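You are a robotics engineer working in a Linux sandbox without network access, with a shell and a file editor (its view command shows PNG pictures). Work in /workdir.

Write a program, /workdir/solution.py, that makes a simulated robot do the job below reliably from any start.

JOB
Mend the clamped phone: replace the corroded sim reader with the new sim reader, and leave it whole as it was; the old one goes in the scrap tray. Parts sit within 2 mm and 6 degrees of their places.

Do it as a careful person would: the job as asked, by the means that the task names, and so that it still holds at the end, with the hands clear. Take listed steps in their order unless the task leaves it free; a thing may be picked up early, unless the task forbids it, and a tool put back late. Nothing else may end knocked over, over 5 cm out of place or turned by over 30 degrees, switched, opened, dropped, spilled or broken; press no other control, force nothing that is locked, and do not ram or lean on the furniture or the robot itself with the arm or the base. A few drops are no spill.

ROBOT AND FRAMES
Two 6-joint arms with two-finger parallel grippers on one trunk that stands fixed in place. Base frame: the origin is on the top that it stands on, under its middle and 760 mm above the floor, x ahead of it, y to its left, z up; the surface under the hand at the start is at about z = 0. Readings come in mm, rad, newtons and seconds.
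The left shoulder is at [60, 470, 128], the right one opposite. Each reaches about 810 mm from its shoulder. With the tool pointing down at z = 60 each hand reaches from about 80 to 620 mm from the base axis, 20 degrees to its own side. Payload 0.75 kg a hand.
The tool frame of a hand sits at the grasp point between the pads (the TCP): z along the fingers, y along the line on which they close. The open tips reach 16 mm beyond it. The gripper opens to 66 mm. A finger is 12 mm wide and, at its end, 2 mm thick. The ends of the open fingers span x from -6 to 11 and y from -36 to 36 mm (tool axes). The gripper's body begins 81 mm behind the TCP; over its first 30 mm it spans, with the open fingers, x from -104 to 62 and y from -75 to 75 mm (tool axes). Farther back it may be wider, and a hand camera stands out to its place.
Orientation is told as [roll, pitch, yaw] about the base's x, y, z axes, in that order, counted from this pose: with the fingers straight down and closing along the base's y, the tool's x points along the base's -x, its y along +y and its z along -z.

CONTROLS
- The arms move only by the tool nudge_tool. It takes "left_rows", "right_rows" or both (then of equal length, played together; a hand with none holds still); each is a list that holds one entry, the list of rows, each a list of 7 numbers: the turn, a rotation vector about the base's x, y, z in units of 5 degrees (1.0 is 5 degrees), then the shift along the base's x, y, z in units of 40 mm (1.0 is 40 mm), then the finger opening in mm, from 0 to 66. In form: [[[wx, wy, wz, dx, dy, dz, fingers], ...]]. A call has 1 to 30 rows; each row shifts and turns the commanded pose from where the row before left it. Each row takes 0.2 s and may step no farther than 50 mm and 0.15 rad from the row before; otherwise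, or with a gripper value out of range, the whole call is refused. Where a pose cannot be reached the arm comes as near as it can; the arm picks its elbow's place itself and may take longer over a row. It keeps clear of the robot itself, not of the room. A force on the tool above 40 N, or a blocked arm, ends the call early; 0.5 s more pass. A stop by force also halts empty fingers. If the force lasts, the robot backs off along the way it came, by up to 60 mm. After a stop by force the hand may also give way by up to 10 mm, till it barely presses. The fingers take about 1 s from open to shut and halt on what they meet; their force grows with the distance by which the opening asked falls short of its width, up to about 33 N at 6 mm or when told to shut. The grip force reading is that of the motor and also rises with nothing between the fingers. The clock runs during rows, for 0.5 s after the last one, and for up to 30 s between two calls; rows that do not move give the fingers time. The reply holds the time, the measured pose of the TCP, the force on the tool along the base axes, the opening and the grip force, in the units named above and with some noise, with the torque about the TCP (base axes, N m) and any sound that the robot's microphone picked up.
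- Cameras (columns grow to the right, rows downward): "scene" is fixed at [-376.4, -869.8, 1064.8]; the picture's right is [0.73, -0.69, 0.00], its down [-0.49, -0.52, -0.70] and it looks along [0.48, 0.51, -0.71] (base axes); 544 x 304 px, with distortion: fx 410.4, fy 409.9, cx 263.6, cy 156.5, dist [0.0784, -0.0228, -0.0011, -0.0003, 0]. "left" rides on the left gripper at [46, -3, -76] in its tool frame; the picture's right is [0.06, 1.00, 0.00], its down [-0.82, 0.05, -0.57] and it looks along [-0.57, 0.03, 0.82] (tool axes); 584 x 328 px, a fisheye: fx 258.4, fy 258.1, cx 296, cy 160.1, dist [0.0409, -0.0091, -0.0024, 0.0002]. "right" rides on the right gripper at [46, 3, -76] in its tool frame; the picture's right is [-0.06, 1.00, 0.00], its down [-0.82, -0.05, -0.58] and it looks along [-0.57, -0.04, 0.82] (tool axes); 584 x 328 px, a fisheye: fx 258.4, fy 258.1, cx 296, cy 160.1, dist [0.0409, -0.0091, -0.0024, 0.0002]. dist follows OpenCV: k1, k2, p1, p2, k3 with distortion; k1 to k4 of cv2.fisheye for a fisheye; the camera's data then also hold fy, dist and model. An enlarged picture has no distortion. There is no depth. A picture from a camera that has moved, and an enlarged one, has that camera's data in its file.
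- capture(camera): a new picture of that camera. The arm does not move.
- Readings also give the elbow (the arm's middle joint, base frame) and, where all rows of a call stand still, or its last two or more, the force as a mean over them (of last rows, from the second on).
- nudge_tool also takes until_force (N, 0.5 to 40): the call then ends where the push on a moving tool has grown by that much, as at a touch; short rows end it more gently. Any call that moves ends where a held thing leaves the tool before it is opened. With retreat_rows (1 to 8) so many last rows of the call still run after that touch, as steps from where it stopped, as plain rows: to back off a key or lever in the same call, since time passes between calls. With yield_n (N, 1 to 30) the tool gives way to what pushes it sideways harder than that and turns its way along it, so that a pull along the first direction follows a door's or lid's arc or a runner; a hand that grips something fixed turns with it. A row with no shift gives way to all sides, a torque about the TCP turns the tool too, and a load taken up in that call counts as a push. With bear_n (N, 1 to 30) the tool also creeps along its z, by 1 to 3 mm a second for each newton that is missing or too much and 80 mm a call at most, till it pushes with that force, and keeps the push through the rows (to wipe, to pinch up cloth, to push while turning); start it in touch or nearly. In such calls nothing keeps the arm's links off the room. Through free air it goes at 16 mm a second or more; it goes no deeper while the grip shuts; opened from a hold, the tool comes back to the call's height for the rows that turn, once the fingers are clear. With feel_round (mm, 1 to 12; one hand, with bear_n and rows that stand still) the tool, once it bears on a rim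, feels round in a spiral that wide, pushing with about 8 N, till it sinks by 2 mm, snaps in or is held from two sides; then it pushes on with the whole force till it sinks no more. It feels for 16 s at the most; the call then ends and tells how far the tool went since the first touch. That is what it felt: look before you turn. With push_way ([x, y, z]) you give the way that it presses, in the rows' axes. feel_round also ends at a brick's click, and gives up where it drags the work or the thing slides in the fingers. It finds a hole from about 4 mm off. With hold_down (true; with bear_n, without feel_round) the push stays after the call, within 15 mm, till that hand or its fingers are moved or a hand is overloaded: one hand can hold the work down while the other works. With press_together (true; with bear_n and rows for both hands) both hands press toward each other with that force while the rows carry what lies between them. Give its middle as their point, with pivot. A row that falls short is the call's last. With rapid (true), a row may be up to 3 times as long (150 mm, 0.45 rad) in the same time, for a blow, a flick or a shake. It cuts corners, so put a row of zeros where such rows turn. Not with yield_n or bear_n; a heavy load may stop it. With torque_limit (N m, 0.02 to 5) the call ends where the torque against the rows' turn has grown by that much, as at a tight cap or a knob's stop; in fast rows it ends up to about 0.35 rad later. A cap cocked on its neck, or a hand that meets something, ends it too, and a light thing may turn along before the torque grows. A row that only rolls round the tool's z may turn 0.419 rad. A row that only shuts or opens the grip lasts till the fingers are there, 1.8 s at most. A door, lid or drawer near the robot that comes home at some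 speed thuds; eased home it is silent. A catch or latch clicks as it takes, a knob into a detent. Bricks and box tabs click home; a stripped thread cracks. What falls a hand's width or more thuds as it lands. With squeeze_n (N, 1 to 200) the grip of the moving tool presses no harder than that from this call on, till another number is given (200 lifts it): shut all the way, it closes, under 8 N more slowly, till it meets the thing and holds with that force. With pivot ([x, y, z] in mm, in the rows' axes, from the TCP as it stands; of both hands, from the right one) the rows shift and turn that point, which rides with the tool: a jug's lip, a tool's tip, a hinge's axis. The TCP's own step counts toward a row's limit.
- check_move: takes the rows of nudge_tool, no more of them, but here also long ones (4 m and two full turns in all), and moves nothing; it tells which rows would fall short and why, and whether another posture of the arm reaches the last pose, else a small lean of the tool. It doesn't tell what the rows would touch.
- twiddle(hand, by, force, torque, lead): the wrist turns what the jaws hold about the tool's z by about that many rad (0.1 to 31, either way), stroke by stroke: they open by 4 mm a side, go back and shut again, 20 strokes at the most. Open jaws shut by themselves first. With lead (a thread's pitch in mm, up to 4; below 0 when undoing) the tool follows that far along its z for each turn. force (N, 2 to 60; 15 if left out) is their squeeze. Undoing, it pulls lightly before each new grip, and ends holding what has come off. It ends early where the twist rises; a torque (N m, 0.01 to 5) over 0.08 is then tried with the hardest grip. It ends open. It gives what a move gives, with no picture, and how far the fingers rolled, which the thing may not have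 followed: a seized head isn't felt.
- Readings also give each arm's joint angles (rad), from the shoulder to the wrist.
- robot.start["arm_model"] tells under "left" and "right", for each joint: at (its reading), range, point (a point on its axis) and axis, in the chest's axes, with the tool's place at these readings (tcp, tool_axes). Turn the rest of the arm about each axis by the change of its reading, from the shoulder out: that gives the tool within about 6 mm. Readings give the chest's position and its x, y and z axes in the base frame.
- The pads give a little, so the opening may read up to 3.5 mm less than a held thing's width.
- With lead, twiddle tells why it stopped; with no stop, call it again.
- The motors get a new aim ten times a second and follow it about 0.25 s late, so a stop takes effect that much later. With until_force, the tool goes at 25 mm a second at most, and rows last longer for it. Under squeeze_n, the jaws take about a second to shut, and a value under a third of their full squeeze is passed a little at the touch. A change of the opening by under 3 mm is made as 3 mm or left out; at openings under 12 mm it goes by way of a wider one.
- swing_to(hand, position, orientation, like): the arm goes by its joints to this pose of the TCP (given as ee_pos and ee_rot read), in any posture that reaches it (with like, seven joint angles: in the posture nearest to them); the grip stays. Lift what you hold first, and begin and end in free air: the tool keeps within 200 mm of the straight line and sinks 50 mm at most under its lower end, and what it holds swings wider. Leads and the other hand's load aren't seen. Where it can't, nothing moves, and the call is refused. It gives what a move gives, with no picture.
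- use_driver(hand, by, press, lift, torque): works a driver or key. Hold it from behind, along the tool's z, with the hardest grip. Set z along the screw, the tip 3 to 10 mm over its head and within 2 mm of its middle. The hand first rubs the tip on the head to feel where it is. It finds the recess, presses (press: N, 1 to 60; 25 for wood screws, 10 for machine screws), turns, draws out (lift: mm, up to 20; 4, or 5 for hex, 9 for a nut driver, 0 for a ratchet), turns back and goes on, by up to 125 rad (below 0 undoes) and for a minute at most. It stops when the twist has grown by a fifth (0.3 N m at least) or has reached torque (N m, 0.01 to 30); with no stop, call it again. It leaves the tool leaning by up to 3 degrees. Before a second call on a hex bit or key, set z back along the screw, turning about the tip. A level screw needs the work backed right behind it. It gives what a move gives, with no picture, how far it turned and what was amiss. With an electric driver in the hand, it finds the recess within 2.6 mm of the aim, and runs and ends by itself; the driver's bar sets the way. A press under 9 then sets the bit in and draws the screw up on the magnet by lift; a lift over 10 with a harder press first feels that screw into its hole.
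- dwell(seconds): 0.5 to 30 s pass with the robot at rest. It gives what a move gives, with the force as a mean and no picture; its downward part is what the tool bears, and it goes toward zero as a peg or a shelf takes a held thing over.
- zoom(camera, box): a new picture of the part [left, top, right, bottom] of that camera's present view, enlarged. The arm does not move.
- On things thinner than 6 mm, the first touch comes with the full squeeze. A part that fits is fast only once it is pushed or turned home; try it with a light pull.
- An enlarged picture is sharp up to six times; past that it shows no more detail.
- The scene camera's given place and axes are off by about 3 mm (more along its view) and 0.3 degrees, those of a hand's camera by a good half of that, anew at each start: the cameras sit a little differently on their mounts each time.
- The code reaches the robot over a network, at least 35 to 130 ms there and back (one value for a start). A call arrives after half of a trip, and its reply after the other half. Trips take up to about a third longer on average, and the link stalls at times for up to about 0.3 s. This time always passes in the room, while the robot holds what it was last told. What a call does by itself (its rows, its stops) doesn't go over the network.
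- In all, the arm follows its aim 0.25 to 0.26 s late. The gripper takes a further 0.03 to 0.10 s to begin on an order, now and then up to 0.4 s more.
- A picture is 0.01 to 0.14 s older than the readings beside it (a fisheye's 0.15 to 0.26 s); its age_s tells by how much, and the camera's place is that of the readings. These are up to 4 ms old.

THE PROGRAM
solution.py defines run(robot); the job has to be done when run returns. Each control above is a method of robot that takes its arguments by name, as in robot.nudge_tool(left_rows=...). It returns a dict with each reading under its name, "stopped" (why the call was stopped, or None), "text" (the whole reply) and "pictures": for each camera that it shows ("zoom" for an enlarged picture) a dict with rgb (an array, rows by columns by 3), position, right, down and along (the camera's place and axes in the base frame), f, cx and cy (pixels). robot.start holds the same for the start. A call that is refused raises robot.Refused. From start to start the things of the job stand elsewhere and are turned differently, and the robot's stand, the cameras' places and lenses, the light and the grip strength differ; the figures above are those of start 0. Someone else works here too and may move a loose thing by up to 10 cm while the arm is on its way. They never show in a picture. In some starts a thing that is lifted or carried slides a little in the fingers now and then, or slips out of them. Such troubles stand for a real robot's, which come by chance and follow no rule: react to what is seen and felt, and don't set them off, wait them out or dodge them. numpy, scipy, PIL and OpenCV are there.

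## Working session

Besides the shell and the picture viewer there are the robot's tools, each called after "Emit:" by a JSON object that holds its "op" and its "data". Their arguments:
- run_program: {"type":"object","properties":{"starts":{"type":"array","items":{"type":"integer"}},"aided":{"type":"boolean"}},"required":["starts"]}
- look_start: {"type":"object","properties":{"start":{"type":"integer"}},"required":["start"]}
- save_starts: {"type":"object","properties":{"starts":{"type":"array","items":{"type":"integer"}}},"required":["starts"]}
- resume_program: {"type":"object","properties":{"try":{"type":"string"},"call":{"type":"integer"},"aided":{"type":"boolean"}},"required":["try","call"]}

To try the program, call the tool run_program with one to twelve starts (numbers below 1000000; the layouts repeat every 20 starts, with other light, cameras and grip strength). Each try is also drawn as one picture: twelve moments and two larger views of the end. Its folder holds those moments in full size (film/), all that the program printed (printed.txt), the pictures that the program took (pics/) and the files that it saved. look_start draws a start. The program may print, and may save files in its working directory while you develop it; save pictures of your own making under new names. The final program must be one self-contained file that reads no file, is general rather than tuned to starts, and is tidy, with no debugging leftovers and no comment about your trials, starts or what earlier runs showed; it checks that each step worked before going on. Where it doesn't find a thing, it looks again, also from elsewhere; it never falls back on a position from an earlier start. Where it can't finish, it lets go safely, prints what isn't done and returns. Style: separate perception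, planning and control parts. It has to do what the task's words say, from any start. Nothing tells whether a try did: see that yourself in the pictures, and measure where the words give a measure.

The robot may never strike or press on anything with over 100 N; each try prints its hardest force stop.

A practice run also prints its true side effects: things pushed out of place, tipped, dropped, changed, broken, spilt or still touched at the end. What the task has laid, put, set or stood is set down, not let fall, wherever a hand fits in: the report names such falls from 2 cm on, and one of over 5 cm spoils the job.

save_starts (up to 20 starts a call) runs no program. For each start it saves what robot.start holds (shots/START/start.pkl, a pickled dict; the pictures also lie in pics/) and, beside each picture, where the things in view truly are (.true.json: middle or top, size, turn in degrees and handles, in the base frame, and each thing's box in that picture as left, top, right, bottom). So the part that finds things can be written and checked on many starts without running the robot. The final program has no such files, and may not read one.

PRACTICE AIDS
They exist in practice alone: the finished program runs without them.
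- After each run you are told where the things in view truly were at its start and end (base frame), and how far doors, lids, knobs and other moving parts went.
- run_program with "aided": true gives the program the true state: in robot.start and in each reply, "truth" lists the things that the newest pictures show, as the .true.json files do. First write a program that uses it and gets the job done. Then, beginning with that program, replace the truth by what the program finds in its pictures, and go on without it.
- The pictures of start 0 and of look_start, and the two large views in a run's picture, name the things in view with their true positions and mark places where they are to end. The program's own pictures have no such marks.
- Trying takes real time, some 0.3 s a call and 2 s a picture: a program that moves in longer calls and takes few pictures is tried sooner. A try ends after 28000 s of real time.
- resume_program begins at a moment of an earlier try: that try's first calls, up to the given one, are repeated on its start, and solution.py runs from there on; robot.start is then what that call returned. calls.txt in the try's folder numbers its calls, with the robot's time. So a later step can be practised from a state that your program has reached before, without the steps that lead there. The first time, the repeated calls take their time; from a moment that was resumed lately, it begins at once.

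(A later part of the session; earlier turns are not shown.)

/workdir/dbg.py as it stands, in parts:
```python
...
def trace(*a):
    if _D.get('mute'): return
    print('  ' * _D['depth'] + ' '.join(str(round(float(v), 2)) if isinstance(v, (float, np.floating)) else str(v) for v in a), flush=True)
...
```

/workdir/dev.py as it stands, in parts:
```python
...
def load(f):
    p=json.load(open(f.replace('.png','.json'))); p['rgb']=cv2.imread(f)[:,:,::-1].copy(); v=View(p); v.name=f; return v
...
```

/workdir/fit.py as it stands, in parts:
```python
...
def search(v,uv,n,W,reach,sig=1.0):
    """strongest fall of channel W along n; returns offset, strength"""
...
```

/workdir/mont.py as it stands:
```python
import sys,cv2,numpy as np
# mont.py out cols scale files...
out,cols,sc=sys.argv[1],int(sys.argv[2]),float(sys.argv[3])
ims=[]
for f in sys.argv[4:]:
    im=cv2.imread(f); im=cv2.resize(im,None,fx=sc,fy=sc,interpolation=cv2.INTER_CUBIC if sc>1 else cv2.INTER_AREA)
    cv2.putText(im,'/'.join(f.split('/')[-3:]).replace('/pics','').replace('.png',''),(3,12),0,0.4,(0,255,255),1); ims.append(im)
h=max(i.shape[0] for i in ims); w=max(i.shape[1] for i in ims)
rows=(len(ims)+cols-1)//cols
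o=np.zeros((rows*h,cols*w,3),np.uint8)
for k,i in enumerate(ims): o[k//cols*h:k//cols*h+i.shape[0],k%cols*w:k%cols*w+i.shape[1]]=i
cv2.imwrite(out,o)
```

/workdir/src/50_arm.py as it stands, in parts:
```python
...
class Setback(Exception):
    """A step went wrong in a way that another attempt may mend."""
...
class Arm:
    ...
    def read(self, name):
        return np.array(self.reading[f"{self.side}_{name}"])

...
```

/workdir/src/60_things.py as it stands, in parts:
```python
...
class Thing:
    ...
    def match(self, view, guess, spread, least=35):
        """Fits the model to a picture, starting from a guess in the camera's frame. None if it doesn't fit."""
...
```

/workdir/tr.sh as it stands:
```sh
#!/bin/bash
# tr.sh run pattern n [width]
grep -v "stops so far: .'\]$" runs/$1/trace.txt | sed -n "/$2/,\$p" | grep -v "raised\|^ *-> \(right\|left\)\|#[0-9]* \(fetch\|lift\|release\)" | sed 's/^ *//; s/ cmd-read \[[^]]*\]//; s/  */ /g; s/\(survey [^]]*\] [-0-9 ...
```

```bash
cd /workdir && cat > an10.py <<'E'
import re,glob
for f in sorted(glob.glob('runs/03[01567]_*/trace.txt')):
    L=open(f).read().split('\n'); out=[]
    for i,l in enumerate(L):
        if 'press_home' in l and 'battery' in l:
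            pre=[x for x in L[i-3:i] if 'seat error' in x]
            s='pre '+(pre[-1].split('battery')[1] if pre else '')+' z:'
            top=None
            for x in L[i+1:i+30]:
                m=re.search(r'go \w+ \w+ \d+ steps <\S+ \S+ (\S+)',x)
                if m and top is None: top=float(m.group(1))-5
                m=re.search(r'send \w+ \[\s*(\S+)\s+(\S+)\s+([-\d.]+)\s*\].* w 0.0 .* (1\.\d+|2)$',x)
                if m and top: s+=' %.1f'%(float(m.group(3))-top)
                if 'seat error' in x: s+=' post'+x.split('battery')[1]; break
                if 'Setback' in x: s+=' SETBACK'; break
            print(f.split('/')[1],s)
E
python3 an10.py; ./tr.sh 037_start31 "#176 fit battery" 60 150 | sed -n 8,48p
```

```text
030_start10 pre  [-0.83 0.01 -0.42 | 0.5 -0.1 -0.0] z: 0.7 post [-0.80 0.01 -0.38 | 0.7 -0.2 -0.1]
030_start2 pre  [-0.12 0.36 -0.18 | 0.2 -0.3 0.1] z: 0.1 post [-0.43 0.37 0.15 | 0.5 -0.4 -0.1]
030_start9 pre  [-1.15 0.70 1.71 | 0.1 3.6 -0.4] z: -0.0 post [-0.20 0.35 -0.41 | 0.7 -0.2 0.2]
031_start1 pre  [-0.75 0.68 2.71 | 0.5 1.3 0.0] z: 2.9 1.6 1.4 SETBACK
031_start1 pre  [-0.60 0.52 0.97 | 1.3 1.3 0.1] z: 0.4 post [-0.28 0.42 0.49 | 0.6 -0.2 -0.0]
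031_start24 pre  [-0.99 1.11 3.40 | 0.2 1.8 -0.0] z: 3.7 3.5 1.6 SETBACK
031_start24 pre  [-0.67 -0.10 1.88 | 0.4 3.8 0.0] z: 2.6 2.5 0.5 post [-0.42 0.37 0.04 | 0.4 0.0 -0.1]
031_start25 pre  [-0.77 0.46 -0.12 | 0.2 -0.0 0.0] z: 0.3 post [-0.79 0.43 -0.15 | 0.3 -0.1 0.0]
031_start26 pre  [-0.61 0.42 0.14 | 0.1 -0.2 -0.0] z: 0.7 post [-0.64 0.45 0.17 | 0.1 -0.3 -0.0]
031_start27 pre  [0.61 1.31 3.24 | 0.0 -0.3 0.1] z: 4.0 2.4 2.5 SETBACK
031_start27 pre  [-1.19 0.47 1.54 | 0.4 3.8 -0.2] z: -0.1 post [0.08 0.33 0.12 | 0.5 -0.1 0.0]
031_start28 pre  [-0.82 0.13 -0.27 | 0.4 -0.3 -0.1] z: 0.2 post [-0.63 0.09 -0.01 | 0.6 -0.3 -0.2]
036_start1 pre  [-0.15 -0.09 0.81 | 2.1 -0.1 -0.2] z: 0.4 post [-0.10 -0.25 0.01 | 0.5 -0.2 -0.0]
036_start24 pre  [-0.19 0.14 -0.05 | 0.1 0.1 -0.6] z: 0.2 post [-0.24 0.10 -0.06 | 0.4 -0.2 -0.5]
036_start27 pre  [-0.51 0.52 0.07 | -0.0 -0.2 0.0] z: 0.4 post [-0.58 0.33 -0.48 | 0.6 -0.2 0.1]
037_start29 pre  [-0.53 0.29 -0.04 | 0.9 -0.0 0.0] z: 0.4 post [-0.65 0.19 -0.30 | 0.7 -0.3 -0.0]
037_start30 pre  [-0.31 0.07 0.51 | 0.1 -0.2 0.1] z: 1.3 1.4 1.3 SETBACK
037_start30 pre  [-0.33 0.37 0.56 | -0.5 0.5 -0.0] z: 1.0 1.0 1.1 SETBACK
037_start30 pre  [0.48 -0.22 0.26 | 1.1 0.3 0.0] z: 1.0 post [0.51 -0.31 -0.19 | 0.2 0.2 0.0]
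037_start31 pre  [-0.43 0.23 0.31 | 0.2 -0.0 0.0] z: 0.4 post [-0.39 0.23 0.40 | 0.3 -0.2 -0.0]
037_start32 pre  [-0.79 0.47 -0.38 | 0.3 -0.1 -0.1] z: 0.2 post [-0.92 0.47 -0.67 | 0.7 -0.1 -0.0]
037_start33 pre  [-0.41 0.37 -0.02 | 0.3 -0.1 0.0] z: 0.2 post [-0.61 0.40 -0.39 | 0.7 -0.1 0.0]
037_start34 pre  [0.14 0.37 0.03 | -0.1 -0.4 -0.0] z: 0.4 post [-0.07 0.43 -0.52 | 0.4 -0.2 0.0]
037_start35 pre  [-0.69 -0.27 -0.16 | 0.4 -0.0 0.0] z: 0.2 post [-0.64 -0.27 -0.29 | 0.6 -0.1 0.0]
037_start36 pre  [-0.02 0.38 -0.24 | -0.1 0.0 0.2] z: 0.5 post [0.27 0.14 -0.28 | -0.0 0.1 0.2]
m050 battery 71 0.96 [0.04 0.02 0.54 | 0.3 0.2 -0.3]
tip in part [-0.04 0.01 2.1 ] [-0.72 -0. 0.31]
#189 lower_into_seat right
m051 battery 73 1.0 [0.09 0.02 0.13 | -0.3 -0.2 0.0]
tip in part [-0.13 -0.02 1.97] [-0.44 0.17 0.3 ]
m052 phone 85 0.99 [0.98 0.64 0.04 | 0.1 -0.1 0.1]
survey [295.13 14.23] -88.95 <295.1 14.2 0.1 yaw -88.9 tilt 0.1>
m053 battery 72 1.0 [0.07 -0.02 0.03 | -0.1 0.1 0.0]
tip in part [-0.2 -0. 1.94] [-0.32 0.09 0.3 ]
m054 phone 68 0.85 [0.16 -0.09 -0.13 | 0.1 -0.1 -0.0]
survey [295.07 14.02] -88.97 <295.1 14.0 -0.0 yaw -89.0 tilt 0.0>
go right ok 2 steps <295.2 7.3 39.9 yaw -88.7 tilt 0.7> [-0.30 0.11 0.20 | -0.1 -0.0 0.0] [-5.1 -8.8 0.9]
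sink 5.83 went [0.88 -0.85 -4.02 | -0.4 0.2 0.1] to [295.81 6.52 36.04] F [-3.6 -6.6 2.9]
m055 battery 72 1.0 [-0.06 0.01 -0.03 | -0.0 -0.1 0.0]
tip in part [-0.13 -0.02 1.97] [-0.28 0.19 0.27]
m056 phone 65 0.84 [-0.24 -0.05 -0.17 | -0.0 0.0 -0.1]
survey [295.04 14.28] -89.04 <295.0 14.3 -0.1 yaw -89.0 tilt 0.0>
go right ok 1 steps <295.2 7.5 39.8 yaw -88.8 tilt 0.8> [0.09 0.21 -0.75 | -0.3 0.1 0.1] [-3.1 -5.5 0.4]
sink 4.87 went [0.75 0.38 -3.31 | -0.1 -0.1 -0.0] to [296.06 8.07 35.73] F [ -6.5 -11.2 0.7]
m057 battery 72 1.0 [0.01 -0.02 0.02 | 0.0 0.1 0.0]
tip in part [-0.14 0. 1.95] [-0.28 0.12 0.26]
m058 phone 66 0.85 [0.04 0.20 0.26 | -0.0 0.0 -0.0]
survey [295.25 14.29] -89.07 <295.2 14.3 0.1 yaw -89.1 tilt 0.1>
go right ok 2 steps <295.5 7.4 40.0 yaw -88.8 tilt 0.8> [0.32 0.25 0.27 | 0.1 -0.0 -0.0] [-2.2 -3.4 2.2]
sink 5.89 went [0.13 -0.54 -4.66 | -0.6 0.3 0.0] to [295.91 7.14 35.57] F [-4.3 -7.8 2.4]
sink 4.63 went [0.39 0.89 0.00 | -0.1 0.0 -0.1] to [296.29 8.03 35.57] F [ -6.8 -13.4 6.7]
!! [208 t=461] ['the right tool went since the first touch: [-0.2, 0.8, -5.3]']
send right [295.96 8.63 30.14] F [-8.6 -6.9 9.4] w 34.8 L -0.3 8
FELT [-0.33 0.60 -5.43 | -1.6 0.7 0.5] None
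send right [296.24 8.76 29.99] F [-5.1 -1.5 17. ] w 34.8 L -0.1 14.8
send right [296.32 9.08 29.95] F [-12.6 -17.2 3.5] w 34.8 L 0.9 1.84
send right [301.31 7.97 28.64] F [ -8.2 -10.6 2.5] w 45.3 L -0.7 
m059 phone 93 0.89 [-0.54 0.49 0.01 | 0.1 0.0 0.1]
survey [295.75 14.81] -88.95 <295.8 14.8 0.0 yaw -88.9 tilt 0.0>
m060 battery 86 1.0 [-0.05 0.46 5.61 | -11.3 -0.1 -0.1]
m061 battery 86 1.0 [1.26 -0.08 7.46 | -10.2 1.6 -0.4]
seat error battery [-0.05 0.46 5.61 | -11.3 -0.1 -0.1]
Setback: the battery is not in its seat.
#217 recover
#217 fit battery
#217 pick_up battery <295.9 7.7 29.9 yaw -88.9 tilt 0.0>
```

```bash
cd /workdir && cat > an11.py <<'E'
import re,glob,numpy as np
np.set_printoptions(precision=1,suppress=True)
for f in sorted(glob.glob('runs/03[67]_*/trace.txt')):
    L=open(f).read().split('\n'); s=''
    P=lambda x:(np.array(re.search(r'send \w+ \[([^]]*)\]',x).group(1).split(),float), float(re.search(r' w (\S+)',x).group(1)))
    for i,l in enumerate(L):
        if re.search(r'#\d+ release',l):
            b=[x for x in L[max(0,i-4):i] if re.match(r'\s*send',x)]
            a=[x for x in L[i:i+3] if re.match(r'\s*send',x)]
            felt=any('FELT' in x for x in L[i-5:i])
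            if a and b:
                (p,w),(q,w2)=P(b[-1]),P(a[0]); s+=' %s%.0f%s'%('F' if felt else '',w,q-p)
    print(f.split('/')[1],s)
E
python3 an11.py; python3 - <<'E'
import pickle
L=pickle.load(open('/workdir/runs/037_start31/log.pkl','rb'))
for i in range(206,213):
    n,k,r=L[i]
    print(i+1,n,{a:b for a,b in k.items() if not a.endswith('rows')})
    print('   ',[l for l in r['text'].split('\n') if not l.startswith(('left','chest'))])
E
```

```text
036_start1  15[-1.8 -0.5 -1.7] F35[-2.5 -1.3 -3.3] F47[-1.9 -2.4 -6.2]
036_start24  15[ 2.8  0.8 -0.2] F35[ 0.4 -0.5 -3.1] 47[ 1.6  0.8 -3.7]
036_start27  15[ 2.3  1.4 -1.7] F35[ 0.4  0.3 -0. ] 47[0.5 0.4 0.1]
037_start29  15[ 2.5 -0.4  0.2] F35[ 0.1  0.6 -0.7] 47[ 0.3  0.6 -0.7]
037_start30  15[-1.6 -0.2 -0.5] 35[ 0.3 -0.8 -4.1] F35[ 0.8  1.  -3.8] F35[-2.4 -2.  -4.9] 47[-0.9 -1.7 -6.3]
037_start31  15[3.  0.5 0.2] F35[ 5.  -1.1 -1.3] F35[ 4.6  0.2 -1.6] 35[-0.5 -0.8 -5.4] 47[ 0.8 -0.4 -4. ]
037_start32  15[ 3.  -1.   0.1] 35[-1.2 -1.7 -5.5] 47[-0.4 -2.7 -6. ] 47[ 1.3  0.4 -2.3]
037_start33  15[ 1.5  1.  -0.6] F35[ 0.  -0.1 -0.5] 47[-0.1  0.2 -0.7]
037_start34  15[ 3.3 -0.6 -0. ] F35[ 2.9 -5.2 -5. ] 47[-0.5 -0.9 -6.2]
037_start35  15[3.  0.7 0.1] 35[-0.3  0.2  0. ] 47[-0.6  0.1  0.3]
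037_start36  15[-2.5 -0.6 -1.7] 35[ 0.1 -0.1 -0.1] 47[-0.3  0.3 -0.5]
207 nudge_tool {}
    ['clock: 443.6', 'right_ee_pos: [299.8, 1.4, 47.9]', 'right_ee_rot: [-0.014, 0.059, 1.63]', 'right_contact_force: [-6.8, -13.4, 6.7]', 'right_mean force: [-6.97, -13.63, 6.81]', 'right_moment: [0.23, 0.0, -0.07]', 'right_gripper_width: 34.8', 'right_finger_force: 33.0', 'right_joint angles: [1.115, 0.731, 0.0, 1.056, -0.042, 1.4, -0.508]', 'right_elbow: [167.9, -249.8, 311.9]', "right joints allow a turn about the tool's z of: [3.491, -2.443]"]
208 nudge_tool {'bear_n': 8, 'push_way': [0, 0, -1], 'feel_round': 3}
    ['clock: 460.6', 'right_ee_pos: [299.7, 2.4, 42.6]', 'right_ee_rot: [0.0, 0.087, 1.637]', 'right_contact_force: [-8.6, -6.9, 9.4]', 'right_mean force: [-2.19, -2.43, 10.6]', 'right_moment: [-0.36, 0.1, -0.48]', 'right_gripper_width: 34.8', 'right_finger_force: 32.9', 'right_joint angles: [1.117, 0.766, 0.0, 1.009, -0.044, 1.442, -0.513]', 'right_elbow: [169.8, -244.0, 303.1]', "right joints allow a turn about the tool's z of: [3.491, -2.443]", 'the right tool went since the first touch: [-0.2, 0.8, -5.3]']
209 nudge_tool {'bear_n': 14.795707036390159, 'push_way': [-0.17206861267781778, -0.33950507280178027, -0.9247316897743849]}
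    ['clock: 463.2', 'right_ee_pos: [299.9, 2.4, 42.4]', 'right_ee_rot: [-0.002, 0.079, 1.639]', 'right_contact_force: [-5.1, -1.5, 17.0]', 'right_mean force: [-5.45, -1.08, 17.34]', 'right_moment: [-0.36, 0.26, -0.23]', 'right_gripper_width: 34.8', 'right_finger_force: 33.3', 'right_joint angles: [1.115, 0.759, 0.0, 1.023, -0.042, 1.428, -0.515]', 'right_elbow: [169.8, -245.9, 305.0]', "right joints allow a turn about the tool's z of: [3.491, -2.443]"]
210 nudge_tool {'bear_n': 1.8413777832333877, 'push_way': [-0.17498621242384002, -0.3488721690177972, -0.9206888916166939]}
    ['clock: 465.8', 'right_ee_pos: [300.1, 2.9, 42.4]', 'right_ee_rot: [0.005, 0.091, 1.641]', 'right_contact_force: [-12.6, -17.2, 3.5]', 'right_mean force: [-10.98, -12.43, 7.87]', 'right_moment: [0.28, -0.19, -0.22]', 'right_gripper_width: 34.8', 'right_finger_force: 33.2', 'right_joint angles: [1.115, 0.775, 0.0, 0.995, -0.042, 1.454, -0.518]', 'right_elbow: [171.0, -243.0, 301.0]', "right joints allow a turn about the tool's z of: [3.491, -2.443]"]
211 nudge_tool {}
    ['clock: 467.4', 'right_ee_pos: [304.9, 1.7, 41.1]', 'right_ee_rot: [0.005, 0.087, 1.658]', 'right_contact_force: [-8.2, -10.6, 2.5]', 'right_mean force: [-9.15, -11.03, 2.47]', 'right_moment: [-0.05, 0.06, -0.05]', 'right_gripper_width: 45.3', 'right_finger_force: 1.7', 'right_joint angles: [1.108, 0.778, 0.0, 0.993, -0.042, 1.447, -0.543]', 'right_elbow: [172.9, -244.1, 300.1]', "right joints allow a turn about the tool's z of: [3.491, -2.443]"]
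212 nudge_tool {}
    ['clock: 469.5', 'right_ee_pos: [308.2, 2.5, 57.8]', 'right_ee_rot: [0.012, 0.1, 1.653]', 'right_contact_force: [-5.7, -4.5, -3.2]', 'right_mean force: [-5.83, -4.66, -2.41]', 'right_moment: [0.13, -0.04, 0.02]', 'right_gripper_width: 45.3', 'right_finger_force: 1.6', 'right_joint angles: [1.103, 0.787, 0.0, 0.92, -0.042, 1.525, -0.546]', 'right_elbow: [175.0, -243.1, 297.1]', "right joints allow a turn about the tool's z of: [3.491, -2.443]"]
213 nudge_tool {}
    ['clock: 471.3', 'right_ee_pos: [313.3, -2.0, 62.5]', 'right_ee_rot: [0.003, 0.089, 1.639]', 'right_contact_force: [7.7, 16.4, 0.4]', 'right_mean force: [7.83, 17.39, 0.1]', 'right_moment: [-0.14, 0.16, -0.05]', 'right_gripper_width: 44.9', 'right_finger_force: 0.2', 'right_joint angles: [1.091, 0.764, 0.0, 0.946, -0.044, 1.51, -0.545]', 'right_elbow: [176.1, -248.0, 303.0]', "right joints allow a turn about the tool's z of: [3.491, -2.443]"]
```

```bash
cd /workdir && for f in runs/0{28,29,30,31,36,37}_*/; do t=$f/trace.txt; [ -f $t ] || t=$f/printed.txt; n=$(grep -c "^Setback.*\(left the tool\|slipped\)" $t); echo -n "$(basename $f):$n "; done; echo; ./tr.sh 037_start29 "#.* scrap" 45 140 | cut -c1-140 | tail -28; echo; ./tr.sh 037_start36 "#184 fit" 70 140 | grep -A22 "sink 5.02"
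```

```text
028_start0:1 028_start1:1 028_start5:0 029_start0:0 029_start1:0 029_start3:0 029_start9:0 030_start1:6 030_start10:0 030_start2:0 030_start9:0 031_start1:0 031_start24:0 031_start25:0 031_start26:0 031_start27:1 031_start28:0 036_start1:0 036_start24:1 036_start27:0 037_start29:1 037_start30:0 037_start31:0 037_start32:0 037_start33:0 037_start34:0 037_start35:0 037_start36:1 
go right ok 1 steps <341.2 -44.0 29.1 yaw 90.1 tilt 0.0> [0.03 -0.00 -0.21 | 0.1 0.1 0.1] [-2.6 -4.1 1.5]
send right [341.88 -44.86 28.27] F [-3.1 -4.3 2.8] w 47.2 L 20.2 15.6 
!! [55 t=108] ['heard: pop']
send right [341.45 -45.22 33.77] F [-0.2 -1.5 -4.9] w 47.2 L 20.0 15.6 
send right [342.52 -42.28 38.63] F [ 5.8 9.6 -3. ] w 47.2 L 19.9 15.6 
send right [342.21 -42.36 41.44] F [ 4.1 5.7 -4.4] w 47.2 L 20.0 15.6 
send right [341.43 -43.76 44.02] F [ 0.8 0.8 -6.2] w 47.2 L 19.6 15.6 
m021 cover 116 1.0 [-0.39 -0.00 0.62 | 0.2 0.0 -0.2]
tip in part [6.34 0.02 4.24] [ 0.04 -0.59 0.23]
#63 set_down right <242.0 -162.3 0.0 yaw -90.1 tilt 0.0>
m022 cover 116 1.0 [0.08 0.01 -0.03 | 0.1 0.1 -0.0]
tip in part [6.25 0.01 4.28] [-0.03 -0.71 0.24]
sink 5.61 went [0.22 -0.19 -4.06 | -0.7 0.3 0.1] to [ 243.99 -169.56 4.85] F [-3.2 -7.1 1.6]
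send right [ 244. -169.1 4.76] F [2.1 3.5 0.3] w 56.9 L 20.8 15.6 
m023 cover 132 1.0 [-0.73 -0.57 -1.06 | 0.3 1.5 0.1]
#73 lay_aside battery
#73 pick_up battery <241.1 -47.9 0.0 yaw -89.9 tilt 0.0>
#73 take_out battery
send right [ 243.9 -167.41 34.42] F [ 0.5 0.9 -5.9] w 47.9 L 20.9 15.6 
m024 phone 188 0.89 [-0.06 0.18 0.33 | -0.1 0.1 0.0]
survey [340.73 -38.21] -89.97 <340.7 -38.1 0.2 yaw -90.0 tilt 0.5>
#79 grip right battery <340.8 -45.4 32.2 yaw 90.0 tilt 0.0>
go right ok 3 steps <340.8 -45.4 32.2 yaw 90.0 tilt 0.0> [-0.58 0.69 -0.05 | -0.3 0.2 0.2] [-6.6 -9.8 -0.7]
send right [340.92 -45.23 32.18] F [ -6.4 -10. 0.8] w 34.9 L 20.8 15.6 
send right [340.83 -45.17 33.17] F [ 1.5 3.6 -6.7] w 34.9 L 19.8 15.6 
send right [341.14 -45.59 41.21] F [ 0.3 0.3 -5. ] w 34.9 L 20.6 15.6 
m025 battery 74 1.0 [0.61 0.01 -0.11 | 0.3 0.3 -0.4]
tip in part [-0.64 -0.01 2.25] [-0.04 -0.81 0.45]

sink 5.02 went [-0.23 -0.86 -3.59 | -0.6 0.5 -0.0] to [350.3 -0.47 35.3 ] F [ -8.3 -12. -1.5]
m059 battery 74 1.0 [-0.05 0.03 0.07 | 0.1 0.1 0.1]
tip in part [-0.72 0.11 1.45] [-0.08 -0.03 0.1 ]
m060 phone 79 0.98 [0.09 0.04 -0.27 | 0.0 0.0 0.0]
survey [350.49 7.02] -89.84 <350.5 7.0 -0.1 yaw -89.8 tilt 0.1>
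go right ok 5 steps <350.6 0.7 39.2 yaw 90.3 tilt 0.7> [0.20 0.36 -0.38 | -0.3 0.1 0.1] [ -5.5 -10.9 0. ]
sink 5.23 went [0.70 0.73 -3.49 | 0.1 -0.0 0.1] to [351.53 1.82 35.37] F [-0.3 -2. 3.4]
m061 battery 73 1.0 [-0.01 0.00 0.01 | 0.0 0.0 0.0]
tip in part [-0.72 0.11 1.44] [-0.1 -0.03 0.09]
m062 phone 77 0.97 [-0.11 -0.05 0.06 | 0.0 0.0 -0.0]
survey [350.37 7.06] -89.85 <350.4 7.1 -0.0 yaw -89.9 tilt 0.1>
!! [238 t=530] ['stopped in row 12 (right hand): the held thing left the tool; the commanded pose is now the measured one']
Setback: the right arm was stopped: stopped in row 12 (right hand): the held thing left the tool; the commanded pose is now the measured one
#238 recover
send right [350.28 0.24 39.56] F [-4.3 -8.6 -1.2] w 0.0 L 0.6 
send right [350.36 1.26 55.95] F [ 2.5 3.6 -0.4] w 66.1 L 0.3 
#241 fit battery
#241 pick_up battery <350.4 -0.0 29.9 yaw -89.9 tilt 0.1>
#241 find battery
m063 battery 86 1.0 [2.56 -0.05 5.23 | -0.1 0.4 0.0]
m064 battery 86 1.0 [10.02 -0.05 18.18 | -0.1 0.4 0.1]
#245 take_out battery
send left [295.65 249.99 196.03] F [ 1.4 -0.8 -0.1] w 58.9 L -0.1 
```

```bash
cd /workdir && ls runs/028_start1 | head -20 | tr '\n' ' '; ls runs/028_start1/pics | grep png | tail -22 | tr '\n' ' '; tail -5 runs/028_start1/printed.txt | cut -c1-200; cat ed.py
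```

```text
calls.txt film film.png log.pkl m001.jpg m002.jpg m003.jpg m004.jpg m005.jpg m006.jpg m007.jpg m008.jpg m009.jpg m010.jpg m011.jpg m012.jpg m013.jpg m014.jpg m015.jpg m016.jpg 115_zoom.png 123_zoom.png 131_right.png 132_zoom.png 139_zoom.png 143_zoom.png 146_zoom.png 149_zoom.png 153_zoom.png 156_zoom.png 159_zoom.png 163_zoom.png 166_zoom.png 170_zoom.png 171_zoom.png 176_zoom.png 180_zoom.png 183_zoom.png 186_zoom.png 190_zoom.png 193_zoom.png 196_zoom.png !! [48 t=96] None ['heard: pop']
!! [95 t=191] None ['heard: pop']
!! [107 t=214] stopped in row 22 (right hand): the held thing left the tool; the commanded pose is now the measured one ['heard: thud', 'stopped in ro
Setback: the right arm was stopped: stopped in row 22 (right hand): the held thing left the tool; the commanded pose is now the measured one.
Giving up, as the old SIM reader was not found. Not done: put the old SIM reader in the scrap tray, fit the new SIM reader, put the battery back, clos
def sub(path, old, new, count=1):
    path='/workdir/'+path; s=open(path).read()
    assert s.count(old)>=1, (path, old)
    open(path,'w').write(s.replace(old,new,count))
def between(path, start, end, new):
    """replaces from the line holding start up to (not including) end"""
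    path='/workdir/'+path; s=open(path).read(); i=s.index(start); j=s.index(end,i+len(start)) if end else len(s)
    open(path,'w').write(s[:i]+new+s[j:])
M='src/30_models.py'; F='src/40_finding.py'; A='src/50_arm.py'; Y='src/55_eyes.py'; T='src/60_things.py'; P='src/70_planning.py'; J='src/80_job.py'; K='src/20_tracking.py'
```

```bash
cd /workdir && p=runs/028_start1/pics; ls $p | grep png | tr '\n' ' '; python3 mont.py o.png 3 0.8 $p/115_zoom.png $p/123_zoom.png $p/132_zoom.png
```

```text
000_left.png 000_right.png 000_scene.png 006_right.png 007_zoom.png 008_zoom.png 012_zoom.png 016_zoom.png 020_zoom.png 025_left.png 026_zoom.png 027_zoom.png 031_zoom.png 034_zoom.png 038_zoom.png 045_zoom.png 054_zoom.png 069_zoom.png 081_zoom.png 087_zoom.png 098_zoom.png 109_zoom.png 115_zoom.png 123_zoom.png 131_right.png 132_zoom.png 139_zoom.png 143_zoom.png 146_zoom.png 149_zoom.png 153_zoom.png 156_zoom.png 159_zoom.png 163_zoom.png 166_zoom.png 170_zoom.png 171_zoom.png 176_zoom.png 180_zoom.png 183_zoom.png 186_zoom.png 190_zoom.png 193_zoom.png 196_zoom.png 
```

View /workdir/o.png

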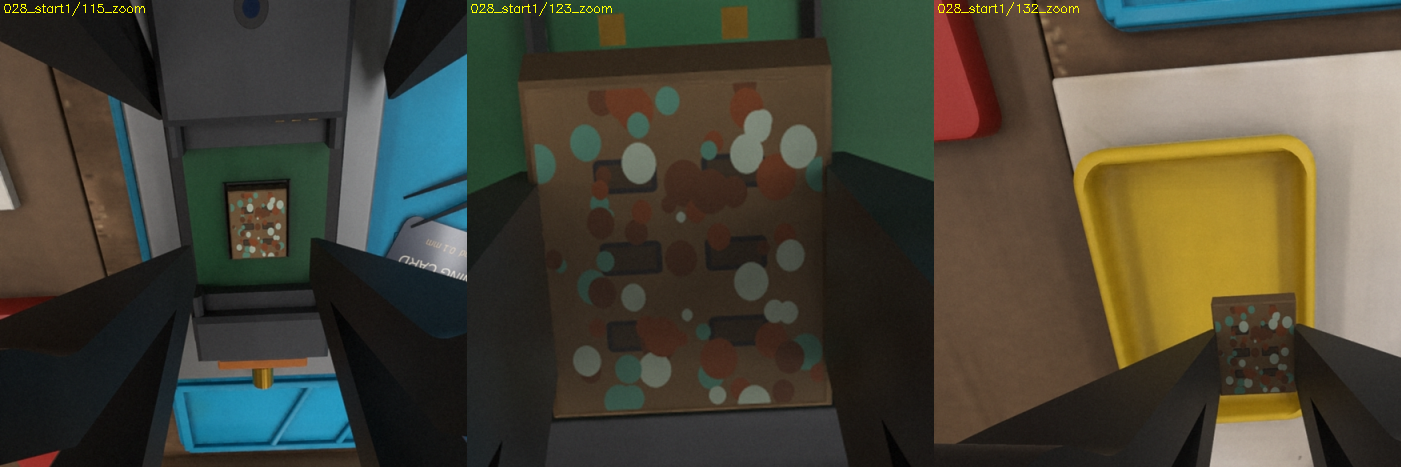

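```bash
cd /workdir && p=runs/028_start1/pics; python3 mont.py o.png 3 0.8 $p/139_zoom.png $p/143_zoom.png $p/146_zoom.png
```

```text
(no output)
```

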